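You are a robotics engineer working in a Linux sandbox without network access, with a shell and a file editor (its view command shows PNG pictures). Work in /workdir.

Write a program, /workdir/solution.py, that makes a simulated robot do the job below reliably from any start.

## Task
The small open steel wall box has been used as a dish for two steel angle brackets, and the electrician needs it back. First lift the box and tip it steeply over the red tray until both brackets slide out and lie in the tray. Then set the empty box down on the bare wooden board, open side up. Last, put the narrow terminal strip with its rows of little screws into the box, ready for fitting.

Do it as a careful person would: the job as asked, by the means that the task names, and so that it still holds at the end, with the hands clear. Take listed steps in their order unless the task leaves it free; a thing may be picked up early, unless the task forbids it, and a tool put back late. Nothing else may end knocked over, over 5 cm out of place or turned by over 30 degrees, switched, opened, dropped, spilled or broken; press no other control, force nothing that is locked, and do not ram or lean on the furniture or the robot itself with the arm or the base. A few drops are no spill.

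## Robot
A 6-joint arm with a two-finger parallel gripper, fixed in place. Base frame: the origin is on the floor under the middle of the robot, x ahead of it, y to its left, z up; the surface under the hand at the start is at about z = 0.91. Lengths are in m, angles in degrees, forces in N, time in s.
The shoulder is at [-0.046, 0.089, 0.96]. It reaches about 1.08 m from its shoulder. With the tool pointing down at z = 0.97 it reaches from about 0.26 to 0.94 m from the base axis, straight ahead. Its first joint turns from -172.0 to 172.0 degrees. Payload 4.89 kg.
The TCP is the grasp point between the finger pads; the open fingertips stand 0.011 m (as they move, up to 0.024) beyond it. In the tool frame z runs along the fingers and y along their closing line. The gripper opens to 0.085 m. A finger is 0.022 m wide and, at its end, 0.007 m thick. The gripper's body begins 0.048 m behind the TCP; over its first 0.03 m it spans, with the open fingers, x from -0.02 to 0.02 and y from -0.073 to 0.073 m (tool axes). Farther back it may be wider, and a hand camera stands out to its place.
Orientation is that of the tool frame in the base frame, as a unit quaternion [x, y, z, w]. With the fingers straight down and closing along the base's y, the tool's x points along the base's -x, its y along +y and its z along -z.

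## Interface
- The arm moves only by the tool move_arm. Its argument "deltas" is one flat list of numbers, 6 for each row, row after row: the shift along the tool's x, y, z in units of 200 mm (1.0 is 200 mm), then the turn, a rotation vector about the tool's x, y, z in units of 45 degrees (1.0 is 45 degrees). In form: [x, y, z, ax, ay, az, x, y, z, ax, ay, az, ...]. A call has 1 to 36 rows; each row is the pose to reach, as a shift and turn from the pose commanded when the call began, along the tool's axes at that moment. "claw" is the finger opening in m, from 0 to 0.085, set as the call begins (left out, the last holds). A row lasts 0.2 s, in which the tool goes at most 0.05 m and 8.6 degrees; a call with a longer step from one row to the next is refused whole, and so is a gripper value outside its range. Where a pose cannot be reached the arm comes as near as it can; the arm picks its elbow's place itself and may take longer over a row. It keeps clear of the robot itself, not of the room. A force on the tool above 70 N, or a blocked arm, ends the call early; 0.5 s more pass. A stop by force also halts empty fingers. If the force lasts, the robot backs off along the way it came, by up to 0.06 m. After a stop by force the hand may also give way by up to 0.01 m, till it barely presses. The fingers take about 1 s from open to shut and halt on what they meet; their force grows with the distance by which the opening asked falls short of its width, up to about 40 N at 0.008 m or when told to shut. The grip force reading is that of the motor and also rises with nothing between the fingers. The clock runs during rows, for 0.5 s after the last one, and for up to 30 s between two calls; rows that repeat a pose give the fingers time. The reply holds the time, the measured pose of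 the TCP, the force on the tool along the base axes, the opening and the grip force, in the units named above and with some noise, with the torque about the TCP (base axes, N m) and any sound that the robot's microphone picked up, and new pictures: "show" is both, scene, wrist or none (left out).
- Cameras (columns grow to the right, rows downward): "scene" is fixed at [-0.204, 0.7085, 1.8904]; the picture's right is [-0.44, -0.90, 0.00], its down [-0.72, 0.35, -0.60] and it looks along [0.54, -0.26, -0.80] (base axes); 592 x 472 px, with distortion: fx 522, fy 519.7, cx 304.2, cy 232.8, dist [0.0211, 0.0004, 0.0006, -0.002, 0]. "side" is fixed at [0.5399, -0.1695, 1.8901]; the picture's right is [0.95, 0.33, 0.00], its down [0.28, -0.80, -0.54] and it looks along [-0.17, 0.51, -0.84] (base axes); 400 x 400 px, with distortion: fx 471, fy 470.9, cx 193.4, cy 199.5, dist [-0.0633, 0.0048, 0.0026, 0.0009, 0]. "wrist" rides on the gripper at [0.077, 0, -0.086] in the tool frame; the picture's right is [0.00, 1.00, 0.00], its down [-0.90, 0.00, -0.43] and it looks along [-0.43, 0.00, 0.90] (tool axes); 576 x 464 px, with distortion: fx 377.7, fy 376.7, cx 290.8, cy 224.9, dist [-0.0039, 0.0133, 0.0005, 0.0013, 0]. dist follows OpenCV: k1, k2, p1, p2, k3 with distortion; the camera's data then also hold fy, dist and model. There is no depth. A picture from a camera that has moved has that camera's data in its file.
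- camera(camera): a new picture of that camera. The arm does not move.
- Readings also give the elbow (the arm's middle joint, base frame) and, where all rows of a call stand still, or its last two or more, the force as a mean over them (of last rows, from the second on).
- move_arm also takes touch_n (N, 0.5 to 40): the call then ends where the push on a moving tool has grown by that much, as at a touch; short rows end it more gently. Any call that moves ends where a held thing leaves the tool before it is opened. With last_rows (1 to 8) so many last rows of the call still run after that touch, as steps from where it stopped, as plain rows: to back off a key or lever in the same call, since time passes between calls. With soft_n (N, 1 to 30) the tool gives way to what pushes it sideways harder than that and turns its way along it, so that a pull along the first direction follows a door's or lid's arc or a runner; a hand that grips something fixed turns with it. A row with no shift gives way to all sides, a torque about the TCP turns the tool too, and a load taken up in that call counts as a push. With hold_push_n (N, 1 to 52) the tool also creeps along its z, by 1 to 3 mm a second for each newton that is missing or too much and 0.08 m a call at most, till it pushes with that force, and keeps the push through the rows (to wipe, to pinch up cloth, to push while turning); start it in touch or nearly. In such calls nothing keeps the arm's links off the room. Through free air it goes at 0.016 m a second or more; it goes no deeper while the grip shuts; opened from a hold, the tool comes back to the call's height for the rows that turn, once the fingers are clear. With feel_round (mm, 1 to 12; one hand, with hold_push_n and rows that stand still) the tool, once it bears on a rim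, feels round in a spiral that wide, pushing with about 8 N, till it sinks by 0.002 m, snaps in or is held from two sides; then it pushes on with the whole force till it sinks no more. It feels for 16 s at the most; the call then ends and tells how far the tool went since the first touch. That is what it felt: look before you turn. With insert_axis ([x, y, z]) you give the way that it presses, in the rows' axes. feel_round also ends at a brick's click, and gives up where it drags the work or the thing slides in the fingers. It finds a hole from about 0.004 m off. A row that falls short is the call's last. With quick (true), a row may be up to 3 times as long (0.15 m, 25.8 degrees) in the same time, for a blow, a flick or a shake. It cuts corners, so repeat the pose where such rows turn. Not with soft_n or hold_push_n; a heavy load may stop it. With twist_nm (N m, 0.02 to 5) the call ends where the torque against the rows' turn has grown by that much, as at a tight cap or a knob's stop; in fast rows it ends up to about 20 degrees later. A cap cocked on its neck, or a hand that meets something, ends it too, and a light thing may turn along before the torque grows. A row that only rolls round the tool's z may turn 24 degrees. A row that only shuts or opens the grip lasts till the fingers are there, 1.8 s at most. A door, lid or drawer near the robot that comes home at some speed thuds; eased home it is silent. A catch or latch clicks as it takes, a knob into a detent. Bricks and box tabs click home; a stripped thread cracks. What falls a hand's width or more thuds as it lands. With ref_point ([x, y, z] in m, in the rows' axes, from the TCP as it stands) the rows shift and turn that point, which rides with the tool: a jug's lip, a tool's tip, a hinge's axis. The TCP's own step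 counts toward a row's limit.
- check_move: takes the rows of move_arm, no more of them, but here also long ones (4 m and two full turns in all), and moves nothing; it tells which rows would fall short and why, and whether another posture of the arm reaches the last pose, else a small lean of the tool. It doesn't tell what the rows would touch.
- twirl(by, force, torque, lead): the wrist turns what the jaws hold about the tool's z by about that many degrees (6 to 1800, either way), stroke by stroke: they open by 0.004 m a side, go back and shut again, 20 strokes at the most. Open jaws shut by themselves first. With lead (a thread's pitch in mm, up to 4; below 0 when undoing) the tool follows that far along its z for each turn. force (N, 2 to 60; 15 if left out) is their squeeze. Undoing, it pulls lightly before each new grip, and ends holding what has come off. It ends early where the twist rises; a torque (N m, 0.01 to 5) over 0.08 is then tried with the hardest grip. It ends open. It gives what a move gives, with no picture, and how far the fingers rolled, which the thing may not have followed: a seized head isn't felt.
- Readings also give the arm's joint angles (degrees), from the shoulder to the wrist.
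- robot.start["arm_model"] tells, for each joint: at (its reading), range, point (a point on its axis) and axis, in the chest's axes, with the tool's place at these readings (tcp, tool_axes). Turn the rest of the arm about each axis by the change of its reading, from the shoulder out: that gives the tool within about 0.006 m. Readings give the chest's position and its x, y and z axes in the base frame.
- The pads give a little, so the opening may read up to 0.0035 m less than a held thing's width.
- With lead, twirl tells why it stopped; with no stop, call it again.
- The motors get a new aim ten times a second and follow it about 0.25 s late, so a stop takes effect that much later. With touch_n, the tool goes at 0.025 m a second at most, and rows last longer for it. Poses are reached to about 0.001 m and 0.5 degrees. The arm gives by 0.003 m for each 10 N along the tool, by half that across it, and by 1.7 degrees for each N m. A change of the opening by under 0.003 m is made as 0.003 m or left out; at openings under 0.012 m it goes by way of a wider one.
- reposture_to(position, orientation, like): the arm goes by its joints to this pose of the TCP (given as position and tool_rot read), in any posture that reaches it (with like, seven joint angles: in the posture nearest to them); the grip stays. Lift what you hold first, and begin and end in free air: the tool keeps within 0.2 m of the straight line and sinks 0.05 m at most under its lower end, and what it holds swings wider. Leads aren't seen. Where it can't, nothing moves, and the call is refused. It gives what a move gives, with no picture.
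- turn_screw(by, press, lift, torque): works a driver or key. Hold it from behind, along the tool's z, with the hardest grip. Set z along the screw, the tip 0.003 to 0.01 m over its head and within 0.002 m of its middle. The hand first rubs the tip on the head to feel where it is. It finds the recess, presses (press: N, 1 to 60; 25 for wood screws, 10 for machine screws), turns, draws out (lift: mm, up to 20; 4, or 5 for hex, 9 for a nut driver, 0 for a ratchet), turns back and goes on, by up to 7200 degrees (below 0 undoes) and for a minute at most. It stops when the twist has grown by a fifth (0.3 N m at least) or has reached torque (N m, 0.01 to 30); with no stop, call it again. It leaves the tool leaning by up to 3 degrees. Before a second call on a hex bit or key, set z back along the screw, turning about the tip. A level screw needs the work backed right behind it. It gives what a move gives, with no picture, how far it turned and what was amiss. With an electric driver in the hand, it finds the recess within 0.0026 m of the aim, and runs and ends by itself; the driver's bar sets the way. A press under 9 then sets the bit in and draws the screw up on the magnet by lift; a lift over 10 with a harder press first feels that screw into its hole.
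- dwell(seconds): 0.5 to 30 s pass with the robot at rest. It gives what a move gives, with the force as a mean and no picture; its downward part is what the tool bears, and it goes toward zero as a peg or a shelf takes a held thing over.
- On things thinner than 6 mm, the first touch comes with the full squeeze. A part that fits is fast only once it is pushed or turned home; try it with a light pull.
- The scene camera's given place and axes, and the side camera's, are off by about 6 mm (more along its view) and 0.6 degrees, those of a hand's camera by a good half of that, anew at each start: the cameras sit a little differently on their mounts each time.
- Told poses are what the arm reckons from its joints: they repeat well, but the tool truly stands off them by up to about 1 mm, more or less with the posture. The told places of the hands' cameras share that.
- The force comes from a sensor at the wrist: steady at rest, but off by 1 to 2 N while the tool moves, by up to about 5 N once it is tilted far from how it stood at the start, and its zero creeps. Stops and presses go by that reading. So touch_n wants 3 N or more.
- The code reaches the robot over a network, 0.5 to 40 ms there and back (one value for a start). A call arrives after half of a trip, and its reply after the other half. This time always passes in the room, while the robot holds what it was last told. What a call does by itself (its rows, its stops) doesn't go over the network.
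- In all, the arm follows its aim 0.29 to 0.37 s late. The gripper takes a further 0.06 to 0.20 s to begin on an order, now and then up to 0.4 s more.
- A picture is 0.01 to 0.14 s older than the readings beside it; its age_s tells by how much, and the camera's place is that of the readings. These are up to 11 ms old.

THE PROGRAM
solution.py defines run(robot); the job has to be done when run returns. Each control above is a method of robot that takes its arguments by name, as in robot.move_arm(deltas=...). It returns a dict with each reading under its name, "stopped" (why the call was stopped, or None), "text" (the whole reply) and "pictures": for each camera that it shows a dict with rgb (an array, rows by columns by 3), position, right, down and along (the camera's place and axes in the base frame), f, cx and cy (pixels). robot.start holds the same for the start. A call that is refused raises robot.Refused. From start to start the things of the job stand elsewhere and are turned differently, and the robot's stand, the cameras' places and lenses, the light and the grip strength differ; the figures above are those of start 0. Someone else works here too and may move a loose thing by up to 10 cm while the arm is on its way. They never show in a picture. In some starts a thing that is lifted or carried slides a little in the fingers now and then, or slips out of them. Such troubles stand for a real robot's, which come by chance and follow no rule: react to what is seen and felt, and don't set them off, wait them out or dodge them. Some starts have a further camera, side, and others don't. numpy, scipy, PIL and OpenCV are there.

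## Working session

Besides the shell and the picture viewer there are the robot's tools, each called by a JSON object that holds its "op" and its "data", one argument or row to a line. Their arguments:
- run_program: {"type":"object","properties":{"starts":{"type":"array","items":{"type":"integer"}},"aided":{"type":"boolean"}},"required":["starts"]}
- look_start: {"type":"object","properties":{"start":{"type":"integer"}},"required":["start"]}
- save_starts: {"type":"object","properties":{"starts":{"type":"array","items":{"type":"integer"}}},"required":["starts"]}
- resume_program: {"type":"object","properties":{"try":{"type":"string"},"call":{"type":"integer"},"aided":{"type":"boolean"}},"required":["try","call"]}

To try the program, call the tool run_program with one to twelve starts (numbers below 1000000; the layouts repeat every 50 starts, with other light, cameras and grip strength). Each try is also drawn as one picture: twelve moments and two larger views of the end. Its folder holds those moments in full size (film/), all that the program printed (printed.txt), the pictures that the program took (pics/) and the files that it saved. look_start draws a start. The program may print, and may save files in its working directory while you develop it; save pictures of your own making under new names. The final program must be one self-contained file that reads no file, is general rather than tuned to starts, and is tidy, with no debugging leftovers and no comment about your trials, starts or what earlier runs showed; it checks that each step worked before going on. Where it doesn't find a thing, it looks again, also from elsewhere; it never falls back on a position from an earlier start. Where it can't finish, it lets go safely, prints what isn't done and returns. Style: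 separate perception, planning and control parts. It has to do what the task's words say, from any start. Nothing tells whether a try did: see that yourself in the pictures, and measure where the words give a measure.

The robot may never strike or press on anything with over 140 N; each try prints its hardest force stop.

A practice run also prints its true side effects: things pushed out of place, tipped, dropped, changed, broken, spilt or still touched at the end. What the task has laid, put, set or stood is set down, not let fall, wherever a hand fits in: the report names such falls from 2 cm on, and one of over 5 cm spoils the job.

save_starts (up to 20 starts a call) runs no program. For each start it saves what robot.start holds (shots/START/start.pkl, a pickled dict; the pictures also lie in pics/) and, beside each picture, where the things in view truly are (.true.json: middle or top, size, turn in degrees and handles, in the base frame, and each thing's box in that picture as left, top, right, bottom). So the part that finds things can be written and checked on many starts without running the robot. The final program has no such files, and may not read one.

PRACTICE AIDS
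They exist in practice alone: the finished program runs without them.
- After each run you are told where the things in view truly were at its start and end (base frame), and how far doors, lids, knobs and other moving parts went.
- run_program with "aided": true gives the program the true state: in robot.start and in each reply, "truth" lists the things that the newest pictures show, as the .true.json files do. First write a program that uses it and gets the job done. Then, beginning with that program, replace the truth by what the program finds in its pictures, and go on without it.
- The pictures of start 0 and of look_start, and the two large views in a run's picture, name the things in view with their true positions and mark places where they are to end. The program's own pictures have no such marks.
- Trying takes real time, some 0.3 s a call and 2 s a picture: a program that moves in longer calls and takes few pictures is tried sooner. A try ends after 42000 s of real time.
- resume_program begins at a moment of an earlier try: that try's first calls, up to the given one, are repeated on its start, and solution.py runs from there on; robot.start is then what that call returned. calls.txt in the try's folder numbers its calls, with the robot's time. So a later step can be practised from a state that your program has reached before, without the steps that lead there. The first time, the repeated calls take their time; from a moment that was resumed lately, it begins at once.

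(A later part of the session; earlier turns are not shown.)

```bash
cd /workdir && cat build.sh && wc -l src/*.py && cat src/1_geometry.py
```

```text
#!/bin/sh
cd /workdir; cat src/1_geometry.py src/2_perception.py src/3_planning.py src/4_control.py src/5_job.py > solution.py
[ "$1" = final ] || cat devtail.py >> solution.py
python -c "import ast;ast.parse(open('solution.py').read())"
  227 src/1_geometry.py
  466 src/2_perception.py
  311 src/3_planning.py
  125 src/4_control.py
  301 src/5_job.py
 1430 total
"""Tip the brackets out of the wall box into the tray, stand the box on the board and lay the strip in it.

Poses are 4 x 4 matrices in the base frame, lengths are in m and angles in degrees. A thing's frame lies in the
middle of its underside, with x along its length. The parts are geometry, perception, planning, control and the job.
"""
import collections
import contextlib
import itertools

import cv2
import numpy as np
from scipy.optimize import least_squares
from scipy.spatial.transform import Rotation

# ======================================================================================================================
# Geometry
# ======================================================================================================================

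COUNTER = 0.91
SIZE = {
    "box": np.array([0.132, 0.072, 0.033]),
    "tray": np.array([0.260, 0.180, 0.060]),
    "board": np.array([0.160, 0.100, 0.018]),
    "strip": np.array([0.096, 0.020, 0.016]),
    "tin": np.array([0.064, 0.064, 0.045]),
}
FLOOR = 0.003  # thickness of the box's and the tray's bottom
WIDE_OPEN = 0.085
X, Y, Z = 0, 1, 2


def turn(axis, angle):
    """Turn about a coordinate axis; angle may be an array."""
    angle = np.radians(angle)
    pose = np.tile(np.eye(4), np.shape(angle) + (1, 1))
    i, j = (axis + 1) % 3, (axis + 2) % 3
    pose[..., i, i] = pose[..., j, j] = np.cos(angle)
    pose[..., j, i] = np.sin(angle)
    pose[..., i, j] = -np.sin(angle)
    return pose


def shift(x=0.0, y=0.0, z=0.0):
    """Translation; the arguments may be arrays."""
    offset = np.stack(np.broadcast_arrays(x, y, z), -1)
    pose = np.tile(np.eye(4), offset.shape[:-1] + (1, 1))
    pose[..., :3, 3] = offset
    return pose


def standing(x, y, z, yaw):
    return shift(x, y, z) @ turn(Z, yaw)


def leaning(lean):
    """Hand that points down and leans toward x, with its camera in front."""
    return turn(Y, -lean) @ turn(X, 180.0)


def inverse(pose):
    return np.linalg.inv(pose)


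def apply(pose, points):
    """Points (n, 3) carried by one pose or many: (..., n, 3)."""
    return points @ np.swapaxes(pose[..., :3, :3], -1, -2) + pose[..., None, :3, 3]


def yaw_of(pose):
    return np.degrees(np.arctan2(pose[..., 1, 0], pose[..., 0, 0]))


def tilt_of(pose):
    return np.degrees(np.arccos(np.clip(pose[..., 2, 2], -1, 1)))


def bearing(point):
    return np.degrees(np.arctan2(point[..., 1], point[..., 0]))


def wrap(angle, period=360.0):
    return (angle + period / 2) % period - period / 2


def outward(pose, origin):
    """The pose of a symmetric thing, turned end for end if need be so that its x points away from origin."""
    return pose if pose[:2, 0] @ (pose[:2, 3] - origin[:2]) >= 0 else pose @ turn(Z, 180.0)


def apart(a, b):
    """Distance and angle between poses."""
    trace = np.sum(a[..., :3, :3] * b[..., :3, :3], (-1, -2))
    return np.linalg.norm(a[..., :3, 3] - b[..., :3, 3], axis=-1), np.degrees(np.arccos(np.clip((trace - 1) / 2, -1, 1)))


def grid(*axes):
    """All combinations of the given values, as one flat array for each axis."""
    return [a.ravel().astype(float) for a in np.meshgrid(*axes, indexing="ij")]


def rectangle(length, width, height=0.0):
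    """Corners of a centred rectangle, anticlockwise."""
    return np.array([(i * length / 2, j * width / 2, height) for i, j in ((1, -1), (1, 1), (-1, 1), (-1, -1))])


def corners(name):
    length, width, height = SIZE[name]
    return np.vstack([rectangle(length, width), rectangle(length, width, height)])


def along_ring(ring, step):
    """Evenly spaced points round a closed polygon."""
    sides = zip(ring, np.roll(ring, -1, 0))
    return np.vstack([np.linspace(a, b, int(np.linalg.norm(b - a) / step) + 1, endpoint=False) for a, b in sides])


def lies_within(inner, outer, name, margin=0.0):
    """Whether the origin of pose inner is over the footprint of the named thing at pose outer."""
    offset = (inverse(outer) @ inner)[..., :2, 3]
    return np.all(np.abs(offset) <= SIZE[name][:2] / 2 - margin, -1)


def fingertip(opening):
    """How far the fingertips stand beyond the TCP."""
    return 0.024 - 0.013 * (opening / WIDE_OPEN) ** 2


def hand_balls(opening):
    """The gripper and its camera as rows of (x, y, z, radius) in the tool frame."""
    pad, tip = opening / 2, fingertip(opening)
    finger = [(x, pad + 0.0035, tip - z, 0.0037) for x in (-0.0078, 0, 0.0078) for z in np.arange(0.003, 0.036, 0.006)]
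    finger += [(0, pad + 0.006, tip - z, 0.0065) for z in np.arange(0.014, 0.044, 0.007)]
    finger += [(x, pad + y, tip - 0.048, 0.0075) for x in (-0.006, 0.006) for y in (0.004, 0.015, 0.026)]
    finger += [(0, pad / 2 + 0.038, -0.058, 0.015), (0, 0.05, -0.08, 0.016), (0, 0.022, -0.072, 0.023)]
    body = [(0, 0, -0.072, 0.023), (0.082, 0, -0.097, 0.024), (0.05, 0, -0.11, 0.012)]
    body += [(0, 0, -z, 0.042) for z in (0.105, 0.135, 0.165, 0.195)]
    return np.vstack([finger, np.array(finger) * (1, -1, 1, 1), body])


class Arm:
    """Kinematics of the arm, elbow up.

    A posture is (swivel, reach, rise, pitch, swing, roll): the first joint, the first wrist joint's place in the
    arm's plane, the pitch of the link behind it and the last two joints. Straight lines between postures stay in reach.
    """

    FLANGE = np.array([[-1.0, 0, 0, 0], [0, 0, 1, 0], [0, 1, 0, 0], [0, 0, 0, 1]])

    def __init__(self, start):
        model = start["arm_model"]
        used = [i for i, (low, high) in enumerate(model["range"]) if high > low]
        point, axis = np.array(model["point"])[used], np.array(model["axis"])[used]
        self.base = np.array(start["chest position"]) + point[0]
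        self.upper = np.linalg.norm(np.cross(point[2] - point[1], axis[1]))
        self.fore = np.linalg.norm(np.cross(point[3] - point[2], axis[1]))
        self.side = (point[4] - point[0]) @ axis[1]
        self.knee = abs((point[5] - point[4]) @ axis[4])
        self.hand = abs((model["tcp"] - point[4]) @ axis[5])
        self.limits = np.array(model["range"])[used] + np.outer([3, 3, 3, 3, 3, 1], [1, -1])
        self.limits[0] = -112, 85  # keeps the arm in front of its own stand
        self.limits[2] = 9, 154  # neither stretched nor folded against the stand
        self.limits[4] = 20, 160  # away from the stretched wrist

    def posture(self, pose):
        wrist = pose[..., :3, 3] - self.hand * pose[..., :3, 2] - self.base
        out = np.sqrt(np.maximum(np.sum(wrist[..., :2] ** 2, -1) - self.side ** 2, 1e-9))
        swivel = bearing(wrist) - np.degrees(np.arctan2(self.side, out))
        local = turn(Z, -swivel) @ pose
        swing = np.degrees(np.arccos(np.clip(local[..., 1, 2], -1, 1)))
        pitch = np.arctan2(-local[..., 0, 2], -local[..., 2, 2])
        rest = turn(X, swing) @ turn(Y, -np.degrees(pitch)) @ local @ self.FLANGE
        roll = np.degrees(np.arctan2(rest[..., 0, 2], rest[..., 0, 0]))
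        reach, rise = out - self.knee * np.cos(pitch), wrist[..., 2] + self.knee * np.sin(pitch)
        return np.stack([swivel, reach, rise, np.degrees(pitch), swing, roll], -1)

    def _frames(self, posture):
        swivel, reach, rise, pitch, swing, roll = np.moveaxis(posture, -1, 0)
        plane = standing(*self.base, swivel)
        wrist = plane @ shift(reach, self.side, rise) @ turn(Y, pitch)
        tool = wrist @ shift(self.knee) @ turn(X, -swing) @ turn(Y, roll) @ self.FLANGE @ shift(z=self.hand)
        return plane, wrist, tool

    def pose(self, posture):
        return self._frames(posture)[2]

    def joints(self, posture):
        swivel, reach, rise, pitch, swing, roll = np.moveaxis(posture, -1, 0)
        cosine = (reach ** 2 + rise ** 2 - self.upper ** 2 - self.fore ** 2) / (2 * self.upper * self.fore)
        elbow = np.arccos(np.clip(cosine, -1, 1))
        shoulder = np.arctan2(reach, rise) - np.arctan2(self.fore * np.sin(elbow), self.upper + self.fore * np.cos(elbow))
        shoulder, elbow = np.degrees(shoulder), np.degrees(elbow)
        return np.stack([swivel, shoulder, elbow, shoulder + elbow - pitch, swing, roll], -1)

    def reaches(self, pose):
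        joints = self.joints(self.posture(pose))
        return np.all((joints >= self.limits[:, 0]) & (joints <= self.limits[:, 1]), -1)

    def eased(self, pose):
        """The pose, rolled by the few degrees that keep the last joint off its stop."""
        posture = self.posture(pose)
        posture[..., 5] = np.clip(posture[..., 5], self.limits[5, 0] + 0.2, self.limits[5, 1] - 0.2)
        return self.pose(posture)

    def link_balls(self, pose):
        """Centres (..., n, 3) and radii of balls that cover the links between shoulder and gripper."""
        posture = self.posture(pose)
        plane, wrist, _ = self._frames(posture)
        joints = self.joints(posture)
        upper = plane @ turn(Y, joints[..., 1])
        fore = upper @ shift(z=self.upper) @ turn(Y, joints[..., 2])
        parts = [
            (upper, np.linspace((0, self.side, 0.6 * self.upper), (0, self.side, self.upper), 4), 0.055),
            (fore, np.linspace((0, 0.02, 0), (0, self.side + 0.015, 0), 4), 0.062),
            (fore, np.linspace((0, 0.007, 0.05), (0, 0.007, self.fore), 9), 0.046),
            (wrist, np.linspace((0, -self.side - 0.01, 0), (0, 0, 0), 5), 0.046),
            (wrist, np.linspace((-0.012, 0, 0), (self.knee + 0.012, 0, 0), 4), 0.046),
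        ]
        centres = np.concatenate([apply(frame, points) for frame, points, _ in parts], -2)
        return centres, np.concatenate([np.full(len(points), radius) for _, points, radius in parts])


class Failure(Exception):
    """A step that could not be done; weight tells how much of the robot's patience that uses up."""

    weight = 2
```

```bash
cd /workdir && cat src/2_perception.py
```

```text
# ======================================================================================================================
# Perception
# ======================================================================================================================

FALLEN_LOOKS = {"strip": ("strip's left", "strip's right", "strip's back")}
LEAST_MATCH = {"tray": 0.55, "board": 0.6, "tin": 0.62, "box": 0.7, "held box": 0.45, "strip": 0.7, "held strip": 0.7}
LEAST_MATCH |= {look: 0.88 for look in FALLEN_LOOKS["strip"]} | {"held " + look: 0.83 for look in FALLEN_LOOKS["strip"]}
SURE_MATCH = 0.93  # beyond which no other way for a fallen thing to lie is tried
KNOWN_MATCH = 0.6  # enough for a fallen thing at the place where it has just been found
LEAST_SHARE = {"tray": 0.65, "board": 0.65, "tin": 0.75, "box": 0.65, "strip": 0.95}  # in sight, to fix a pose
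ROUGH_SHARE = {"tray": 0.4, "board": 0.5, "tin": 0.75, "box": 0.5, "strip": 0.55}  # in sight, to know where to look
BEARERS = (("box", FLOOR), ("board", SIZE["board"][2]), ("tray", FLOOR))  # and how high over their feet they bear
PLAN_GRAIN = 0.0015
TURRETS = (np.arange(10) - 4.5) * 0.00952  # the places of the strip's screws along it

Sighting = collections.namedtuple("Sighting", "look pose match share")  # share: how much of it is in sight


class View:
    """A picture with its camera. Reads brightness and colour at points in space; what is hidden reads as NaN."""

    def __init__(self, picture, mount_error=0.0):
        self.picture = picture
        self.axes = np.array([picture["right"], picture["down"], picture["along"]])
        self.position = np.array(picture["position"]) + mount_error
        self.focal = np.array([picture["f"], picture.get("fy", picture["f"])])
        self.centre = np.array([picture["cx"], picture["cy"]])
        self.hidden = np.zeros(picture["rgb"].shape[:2], np.uint8)
        self._layers = {}

    def project(self, points):
        local = (points - self.position) @ self.axes.T
        x, y = np.clip(np.moveaxis(local[..., :2] / np.maximum(local[..., 2:], 1e-3), -1, 0), -1.5, 1.5)
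        k1, k2, p1, p2, k3 = self.picture.get("dist", np.zeros(5))
        r2 = x * x + y * y
        radial = 1 + r2 * (k1 + r2 * (k2 + r2 * k3))
        bent = x * radial + 2 * p1 * x * y + p2 * (r2 + 2 * x * x), y * radial + p1 * (r2 + 2 * y * y) + 2 * p2 * x * y
        return (np.stack(bent, -1) * self.focal + self.centre).astype(np.float32)

    def pixels_per_metre(self, point):
        return self.focal[0] / max((point - self.position) @ self.axes[2], 0.02)

    def gaze(self, height):
        """Where the optical axis meets the level plane at that height."""
        return self.position + self.axes[2] * (height - self.position[2]) / min(self.axes[2, 2], -0.2)

    def hide(self, points):
        """Marks the outline of these points as hidden."""
        cv2.fillConvexPoly(self.hidden, cv2.convexHull(self.project(points).round().astype(np.int32)), 1)
        self._layers.clear()

    def unmasked(self):
        return View(self.picture, self.position - self.picture["position"])

    def _layer(self, channel, blur):
        blur = round(max(blur, 0.5) * 2) / 2
        if (channel, blur) not in self._layers:
            rgb = cv2.GaussianBlur(self.picture["rgb"].astype(np.float32), (0, 0), blur) + 6
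            red, green, blue = cv2.split(rgb)
            ratio = {"light": red + green + blue, "red": red / green, "yellow": green / blue}[channel]
            self._layers[channel, blur] = np.where(self.hidden, np.float32("nan"), np.log(ratio))
        return self._layers[channel, blur]

    def read(self, channel, points, blur):
        """The channel's logarithm at points (m, n, 3), blurred by about so many metres."""
        layer = self._layer(channel, blur * min(self.pixels_per_metre(points.mean((0, 1))), 4000))
        return cv2.remap(layer, self.project(points), None, cv2.INTER_LINEAR, borderValue=float("nan"))


class Pattern:
    """What a thing looks like: pairs of nearby points in its frame, the first higher in a channel than the second.

    The pairs come in groups, such as the sides of an outline. In the groups given as edges either point may be the
    higher. grain is the size of the smallest detail.
    """

    UNSEEN = 0.5  # what a hidden pair counts, between a match (1) and a blank (0)

    def __init__(self, groups, channel, contrast, grain, edges=()):
        self.high, self.low = (np.vstack([group[i] for group in (*groups, *edges)]) for i in (0, 1))
        self.group = np.concatenate([np.full(len(group[0]), i) for i, group in enumerate((*groups, *edges))])
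        self.unsigned = self.group >= len(groups)
        self.channel, self.contrast, self.grain = channel, contrast, grain

    def _differences(self, view, poses, blur):
        values = view.read(self.channel, apply(poses, np.vstack([self.high, self.low])), blur * self.grain)
        differences = np.subtract(*np.split(values, 2, -1)) / self.contrast
        return np.where(self.unsigned, np.abs(differences), differences)

    def match(self, view, pose):
        """How well the pairs in sight match, giving the worst group half the weight, and the share in sight."""
        match = np.tanh(self._differences(view, pose[None], 0.25)[0])
        seen = np.isfinite(match)
        groups = [match[seen & (self.group == i)] for i in range(self.group.max() + 1)]
        means = [values.mean() for values in groups if len(values) >= 3]
        return ((match[seen].mean() + min(means)) / 2 if means else 0.0), seen.mean()

    def _scores(self, view, poses, blur):
        differences = self._differences(view, poses, blur)
        return np.nan_to_num(np.tanh(differences) + 0.05 * np.clip(differences, -8, 8), nan=self.UNSEEN).mean(-1)

    def fit(self, view, pose_of, steps, counts):
        """The best matching parameters of pose_of: a grid of so many steps each way, then a cloud of tries that shrinks."""
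        tries = np.column_stack(grid(*[np.arange(-count, count + 1) for count in counts])) * steps
        best = tries[np.argmax(self._scores(view, pose_of(*tries.T), 0.5))]
        random, spread = np.random.default_rng(0), np.diag(np.square(steps))
        for i in range(5 * len(steps) - 5):
            offsets = random.multivariate_normal(0 * best, spread, 50 * len(steps))
            scores = self._scores(view, pose_of(*(best + offsets).T), 0.5 if i < 3 else 0.25)
            good = offsets[np.argsort(-scores)[:len(offsets) // 8]]
            best, spread = best + good.mean(0), 0.3 * spread + 0.7 * good.T @ good / len(good)
        return best

    def guesses(self, view, level, centre, extent, count):
        """Likely poses on a level plane, from a plan view of the square round centre."""
        axis = np.arange(-extent, extent, self.grain)
        x, y = np.meshgrid(centre[0] + axis, centre[1] + axis)
        plan = view.read(self.channel, np.dstack([x, y, np.full_like(x, level + self.high[:, 2].max())]), 0.3 * self.grain)
        seen = np.isfinite(plan).astype(np.float32)
        plan = np.nan_to_num(plan)
        surround = cv2.GaussianBlur(plan, (0, 0), 1.5) / (cv2.GaussianBlur(seen, (0, 0), 1.5) + 1e-6)
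        relief = np.tanh(4 * (plan - surround) / self.contrast) * seen
        half = int(np.linalg.norm(self.low[:, :2], axis=1).max() / self.grain) + 4
        yaws = np.linspace(0, 180, int(1.4 * half), endpoint=False)
        votes = np.array([cv2.filter2D(relief, -1, self._stencil(yaw, half), borderType=cv2.BORDER_CONSTANT) for yaw in yaws])
        best = votes.max(0)
        rows, columns = np.nonzero(best == cv2.dilate(best, np.ones((7, 7))))
        peaks = sorted(zip(rows, columns), key=lambda at: -best[at])[:count]
        return [standing(x[at], y[at], level, yaws[np.argmax(votes[:, at[0], at[1]])]) for at in peaks]

    def _stencil(self, yaw, half):
        stencil = np.zeros((2 * half + 1, 2 * half + 1), np.float32)
        for points, sign in ((self.high, 1), (self.low, -1)):
            column, row = (apply(turn(Z, yaw), points)[:, :2] / self.grain + half).round().astype(int).T
            np.add.at(stencil, (row, column), sign)
        return stencil


class EitherPattern(Pattern):
    """A pattern with a second pair for each of its pairs; the one that matches better counts."""

    def __init__(self, groups, seconds, *settings):
        super().__init__(groups, *settings)
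        self.seconds = Pattern(seconds, *settings)

    def _differences(self, view, poses, blur):
        return np.maximum(super()._differences(view, poses, blur), self.seconds._differences(view, poses, blur))


def outline(size, high, low, corner, eye=None, taper=0.0):
    """Pairs across the four top edges of a block, at these distances outside them; the ends of the edges are left out.

    With the camera's place eye, a side that faces it is taken at its foot, which gives the block's silhouette.
    taper is how far the foot stands in from the top.
    """
    groups = []
    for axis, side in itertools.product((0, 1), (-1, 1)):
        faces = eye is not None and side * eye[axis] > size[axis] / 2 + taper * (eye[2] / size[2] - 1)
        half = np.array(size[:2]) / 2 - faces * taper
        points = np.zeros((14 if axis else 10, 3))
        points[:, 1 - axis] = np.linspace(-1, 1, len(points)) * (half[1 - axis] - corner)
        points[:, axis] = side * half[axis]
        points[:, 2] = 0 if faces else size[2]
        groups.append([points + side * offset * np.eye(3)[axis] for offset in (high, low)])
    return groups


def tray_sides(eye):
    """Pairs round the tray, except at the foot of a long side's middle, where its white label is."""
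    sides = outline(SIZE["tray"], -0.001, 0.007, 0.025, eye, 0.006)
    red = [(high[:, 2] > 0) | (np.abs(high[:, 0]) > 0.06) for high, _ in sides]
    return [(high[keep], low[keep]) for (high, low), keep in zip(sides, red)]


def screw_rows(depth):
    """Pairs from the bright turrets of the strip's 2 x 10 screws to their dark middles, so far down.

    They are grouped along its length, and those that point along it form a group too, which plain lines do not match.
    """
    groups = []
    for angles, parts in (((45, 135, 225, 315), 5), ((0, 180), 1)):
        x, y, angle = grid(TURRETS, (-0.005, 0.005), np.radians(angles))
        middles = np.column_stack([x, y, np.full_like(x, SIZE["strip"][2])])
        turrets = middles + 0.00256 * np.column_stack([np.cos(angle), np.sin(angle), 0 * angle])
        groups += zip(np.split(turrets, parts), np.split(middles - (0, 0, depth), parts))
    return groups


def comb(side, roll):
    """Pairs for the strip rolled onto one side or the other: from its turrets and its bar to the gaps between them."""
    length, width, height = SIZE["strip"]
    lying = turn(Z, 90.0 * (1 - side)) @ shift(z=0.0105) @ turn(X, roll) @ shift(z=-height / 2)
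    x, way = grid(TURRETS, (-0.5, 0.5))
    turrets = np.column_stack(np.broadcast_arrays(x, 0.0075, 0.0125))
    gaps = turrets + np.outer(way, (TURRETS[1] - TURRETS[0], 0, 0))
    groups = list(zip(np.split(turrets, 4), np.split(gaps, 4)))
    groups.append(between_points(gaps[1], gaps[-2], 9, (0, 0.0025, -0.008), (0, 0, -0.002)))
    end = between_points((length / 2, width / 2, 0.002), (length / 2, width / 2, 0.006), 4, (-0.002, 0, 0), (0.002, 0, 0))
    groups.append(merged(end, mirrored(end, X)))
    return [[apply(lying, points) for points in group] for group in groups]


def between_points(a, b, count, high, low):
    """Pairs along the line from a to b, shifted by the vectors high and low."""
    points = np.linspace(a, b, count)
    return points + high, points + low


def mirrored(group, axis):
    return [points * (1 - 2 * np.eye(3)[axis]) for points in group]


def merged(*groups):
    return [np.vstack(points) for points in zip(*groups)]


def box_marks(out=-0.0035):
    """Pairs for the box: from its bright rim to points so far outside it, and round the bright lug at each end."""
    length, width, height = SIZE["box"]
    end, side, lug = length / 2, width / 2, height - 0.002
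    along = between_points((0.004 - end, side, height), (end - 0.004, side, height), 20, (0, -0.0007, 0), (0, out, 0))
    half = merged(
        between_points((end, 0.009, height), (end, side - 0.005, height), 6, (-0.0007, 0, 0), (out, 0, 0)),
        between_points((end - 0.007, 0.006, lug), (end - 0.004, 0.006, lug), 2, (0, -0.002, 0), (0, 0.002, 0)),
        between_points((end - 0.009, 0.001, lug), (end - 0.009, 0.004, lug), 2, (0.002, 0, 0), (-0.002, 0, 0)),
    )
    across = merged(half, mirrored(half, Y))
    return [along, mirrored(along, Y), across, mirrored(across, X)]


def finger_edges():
    """Pairs in the tool frame from the background to the dark pads of the wide open fingers."""
    pad, tip, inward = WIDE_OPEN / 2, fingertip(WIDE_OPEN), np.array([0, -0.0008, 0])
    edges = [
        between_points((-0.011, pad, tip - 0.005), (-0.011, pad, tip - 0.03), 10, inward, -inward),
        between_points((-0.006, pad, tip), (0.006, pad, tip), 8, inward, -inward),
        between_points((0.011, pad, tip - 0.0033), (0.011, pad + 0.005, tip - 0.0033), 5, (0, 0, 0.001), (0, 0, -0.001)),
    ]
    return [merged(*edges), mirrored(merged(*edges), Y)]


def finger_blocks(opening):
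    """Corner points, in the tool frame, of convex blocks that cover what the hand's camera sees of the gripper."""
    pad, tip = opening / 2, fingertip(opening)
    finger = np.column_stack(grid((-0.012, 0.012), (pad - 0.001, pad + 0.011), (tip, tip - 0.04)))
    finger = np.vstack([finger, (0.008, pad + 0.017, tip - 0.008), (0.012, pad + 0.017, tip - 0.04)])
    knuckle = np.column_stack(grid((-0.018, 0.014), (pad - 0.001, 0.085), (tip - 0.036, -0.06)))
    return [block * (1, side, 1) for block in (finger, knuckle) for side in (-1, 1)]


def mount_error(picture, tool):
    """How far the hand's camera sits from its told place, in the tool frame, and how well the fingers matched."""
    pattern, view = Pattern(finger_edges(), "light", 0.3, 0.001), View(picture)

    def pose_of(x, y, z):
        return tool @ shift(-x, -y, -z)

    error = pattern.fit(view, pose_of, np.full(3, 0.0012), (9, 9, 9))
    return error, pattern.match(view, pose_of(*error))[0]


def pattern_of(look, eye=None):
    """The pattern for one look of a thing. eye is the camera's place in the thing's frame, if known."""
    if look == "tray":
        return Pattern(tray_sides(eye), "red", 0.4, 0.005)
    if look == "board":
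        return Pattern(outline(SIZE["board"], -0.004, 0.002, 0.01, eye), "yellow", 0.1, 0.003)
    if look == "tin":  # the yellow label on its lid
        return Pattern(outline((0.042, 0.019, SIZE["tin"][2]), -0.0015, 0.002, 0.003), "yellow", 0.15, 0.002)
    if look == "box":  # its walls are dark inside unless the light falls on them
        return EitherPattern(box_marks(), box_marks(0.0018), "light", 0.15, 0.002)
    if look == "held box":  # its near end is seen edge-on and is left out
        return Pattern(box_marks()[:3], "light", 0.15, 0.001, outline(SIZE["box"], -0.0003, 0.0003, 0.006)[1:])
    if look == "strip":
        return Pattern(screw_rows(0.0005), "light", 0.15, 0.0012)
    if look == "held strip":  # near enough to see down into the turrets
        return Pattern(screw_rows(0.003), "light", 0.25, 0.0012)
    if look == "strip's back":
        return Pattern(outline(SIZE["strip"], -0.0025, 0.0012, 0.003, eye), "light", 0.12, 0.0012)
    if look == "held strip's back":  # the hand's shadow leaves it lighter or darker than what is behind it
        return Pattern([], "light", 0.12, 0.001, outline(SIZE["strip"], -0.0012, 0.0008, 0.003))
    side = 1 if look.endswith("strip's left") else -1
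    if look.startswith("held"):
        return Pattern([], "light", 0.15, 0.0012, comb(side, 90.0))
    return Pattern(comb(side, 105.0), "light", 0.15, 0.0012)


def refine(view, look, guess):
    """The sighting of a standing thing that fits best near the guess."""
    pattern = pattern_of(look, (inverse(guess) @ [*view.position, 1])[:3])
    step = 0.8 * pattern.grain
    steps = np.array([step, step, np.degrees(step / np.abs(pattern.high[:, 0]).max())])

    def pose_of(x, y, yaw):
        return guess @ standing(x, y, 0.0, yaw)

    pose = pose_of(*pattern.fit(view, pose_of, steps, (max(0.012 // step, 3), 3, 3)))
    return Sighting(look, pose, *pattern.match(view, pose))


def refine_propped(view, look, guess):
    """The best sighting of the strip with one end on the level of the guess and the other propped up on something."""
    pattern = pattern_of(look)
    sight = view.position - guess[:3, 3]
    across = sight - (sight @ guess[:3, 0]) * guess[:3, 0]

    def pose_of(x, y, yaw, swing):  # swinging toward the camera changes only its length in the picture
        level = guess @ standing(x, y, 0.0, yaw)
        axis = level[..., :3, 0] + np.multiply.outer(np.tan(np.radians(swing)), across / np.linalg.norm(across))
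        slope = np.arcsin(axis[..., 2] / np.linalg.norm(axis, axis=-1))
        middle = level[..., :3, 3] + np.multiply.outer(np.abs(np.sin(slope)) * SIZE["strip"][0] / 2, sight / sight[2])
        return standing(*middle.T, bearing(axis)) @ turn(Y, -np.degrees(slope))

    pose = pose_of(*pattern.fit(view, pose_of, np.array([0.0015, 0.002, 1.5, 4.0]), (13, 3, 2, 10)))
    match, share = pattern.match(view, pose)
    return Sighting(look, pose, match - 0.02, share)  # a level strip that fits as well is likelier


def search(view, look, level, centre, extent):
    """The best sighting of a thing standing on the level plane, within the square round centre."""
    found = [refine(view, look, guess) for guess in pattern_of(look).guesses(view, level, centre, extent, 6)]
    return max(found, key=lambda sighting: sighting.match * min(sighting.share + 0.3, 1))


def best_of(sightings, share):
    """The best sighting among those that match well enough with this share in sight, or None."""
    good = [sighting for sighting in sightings if sighting.match >= LEAST_MATCH[sighting.look] and sighting.share >= share]
    return max(good, key=lambda sighting: sighting.match, default=None)


def is_still_there(view, name, pose):
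    """Whether the part of a thing that is in sight agrees with its pose."""
    pattern = pattern_of(name, (inverse(pose) @ [*view.position, 1])[:3])
    match, share = max(pattern.match(view, near) for near in pose @ shift(*grid(*[np.linspace(-0.002, 0.002, 5)] * 2)))
    return match >= LEAST_MATCH[name] and share >= 0.15


def forward(held):
    """A thing's pose in the tool frame, turned end for end if need be so that its x points forward."""
    return held if held[0, 0] + held[2, 0] >= 0 else held @ turn(Z, 180.0)


def squared(held):
    """A thing's pose in the tool frame as parallel pads make it: centred and square to them."""
    return shift(held[0, 3], 0.0, held[2, 3]) @ turn(Y, np.degrees(np.arctan2(-held[2, 0], held[0, 0]))) @ turn(X, 180.0)


def between_fingers(view, look, tool, held):
    """Sightings of a thing in the hand: near its pose held in the tool frame, and after it has slid and pivoted."""
    pattern = pattern_of(look)

    def pose_of(x, y, z, roll, pitch, yaw):
        return tool @ shift(x, y, z) @ turn(X, roll) @ turn(Y, pitch) @ turn(Z, yaw) @ held

    for counts in ((2, 1, 2, 0, 2, 1), (9, 0, 9, 0, 12, 0)):
        pose = pose_of(*pattern.fit(view, pose_of, np.array([0.0016, 0.0008, 0.0016, 1, 1.5, 1]), counts))
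        yield Sighting(look, pose, *pattern.match(view, pose))


def floor_edges(view, pose, length, width, steepness):
    """Plan view of a container's floor, in cells of PLAN_GRAIN, that is true where the shading changes sharply."""
    x, y = np.meshgrid(np.arange(-length / 2, length / 2, PLAN_GRAIN), np.arange(-width / 2, width / 2, PLAN_GRAIN))
    plan = view.read("light", apply(pose, np.dstack([x, y, np.full_like(x, FLOOR)])), 0.8 * PLAN_GRAIN)
    return np.nan_to_num(np.hypot(*np.gradient(plan))) > steepness


def looks_empty(view, box):
    return floor_edges(view, box, 0.1, 0.04, 0.055).mean() < 0.025


def count_brackets(view, tray):
    """How many brackets can be told apart in the tray; an outline too long for one is two."""
    edges = floor_edges(view, tray, *(SIZE["tray"][:2] - 0.024), 0.075).astype(np.uint8)
    count = 0
    for contour in cv2.findContours(edges, cv2.RETR_EXTERNAL, cv2.CHAIN_APPROX_SIMPLE)[0]:
        if cv2.contourArea(cv2.convexHull(contour)) * PLAN_GRAIN ** 2 > 0.02 ** 2:
            count += 1 + (2 * cv2.minEnclosingCircle(contour)[1] * PLAN_GRAIN > 0.08)
    return count


class Eyes:
    """Keeps the poses of the things, in a dict, up to date from pictures of the hand's camera."""

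    def __init__(self, things):
        self.things = things
        self.fallen = set()  # names of the things that may lie any way up
        self.mount_errors = []

    def view(self, picture, tool, opening):
        """The picture with its camera's true place, measured on the wide open fingers, and with the fingers hidden."""
        if opening > WIDE_OPEN - 0.001 and len(self.mount_errors) < 7:
            error, match = mount_error(picture, tool)
            if match > 0.8:
                self.mount_errors.append(error)
        view = View(picture, tool[:3, :3] @ np.median(self.mount_errors or [np.zeros(3)], 0))
        for block in finger_blocks(opening):
            view.hide(apply(tool, block))
        return view

    def _looks(self, name):
        return (name, *FALLEN_LOOKS[name]) if name in self.fallen else (name,)

    def in_hand(self, view, name, tool, held):
        """The pose in the tool frame of the named thing, expected at about held, or None."""
        view = view.unmasked()
        best = best_of([s for look in self._looks(name) for s in between_fingers(view, "held " + look, tool, held)], 0.6)
        return inverse(tool) @ best.pose if best else None

    def bearer(self, name, pose):
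        """What a thing at this place stands on, and at which height."""
        for below, rise in {"box": BEARERS[1:], "strip": BEARERS}.get(name, ()):
            if below in self.things and lies_within(pose, self.things[below], below):
                return below, self.things[below][2, 3] + rise
        return "counter", COUNTER

    def _on_bearer(self, view, name, look, pose):
        """The sighting of a thing standing on what bears it, near the line of sight through this pose."""
        level, sight = self.bearer(name, pose)[1], pose[:3, 3] - view.position
        sighting = refine(view, look, standing(*pose[:3, 3] + sight * (level - pose[2, 3]) / sight[2], yaw_of(pose)))
        return sighting if self.bearer(name, sighting.pose)[1] == level else sighting._replace(match=0.0)

    def _sightings(self, view, name, look):
        """Sightings where the thing was, then on the counter and the board; of a fallen strip also at a slant."""
        if name in self.things:
            yield self._on_bearer(view, name, look, self.things[name])
        areas = [(COUNTER, view.gaze(COUNTER), 0.33)]
        if name in ("box", "strip") and "board" in self.things:
            areas.append((COUNTER + SIZE["board"][2], self.things["board"][:3, 3], 0.16))
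        seeds = []
        for area in areas:
            seeds.append(search(view, look, *area).pose)
            yield self._on_bearer(view, name, look, seeds[-1])
        if name in self.fallen:
            box = self.things["box"][:3, 3]
            seeds.append(search(view, look, box[2] + SIZE["box"][2], box, 0.16).pose)
            yield from (refine_propped(view, look, seed) for seed in seeds)

    def find(self, view, name, roughly=False):
        """Looks for a thing where it was, then all over the picture; roughly, a part of it in sight will do."""
        best = None
        for sightings in zip(*[self._sightings(view, name, look) for look in self._looks(name)]):
            best = best_of([best, *sightings] if best else sightings, (ROUGH_SHARE if roughly else LEAST_SHARE)[name])
            if best and (name not in self.fallen or best.match > SURE_MATCH):
                break
        if best:
            turned_round = best.pose[:3, 0] @ self.things.get(name, best.pose)[:3, 0] < 0
            self.things[name] = best.pose @ turn(Z, 180.0 * turned_round)
        return best is not None

    def confirm(self, view, name):
        return is_still_there(view, name, self.things[name])

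    def recheck(self, view, name):
        """Whether a picture from close over a thing that has just been located shows it; refines its pose."""
        if name not in self.fallen:
            return self.find(view, name) or self.confirm(view, name)
        looks = [near + look for look in self._looks(name) for near in ("", "held ")]
        best = max((refine(view, look, self.things[name]) for look in looks), key=lambda sighting: sighting.match)
        if best.match >= KNOWN_MATCH:
            self.things[name] = best.pose
        return best.match >= KNOWN_MATCH

    def note_fall(self, name):
        if name in FALLEN_LOOKS:
            self.fallen.add(name)
```

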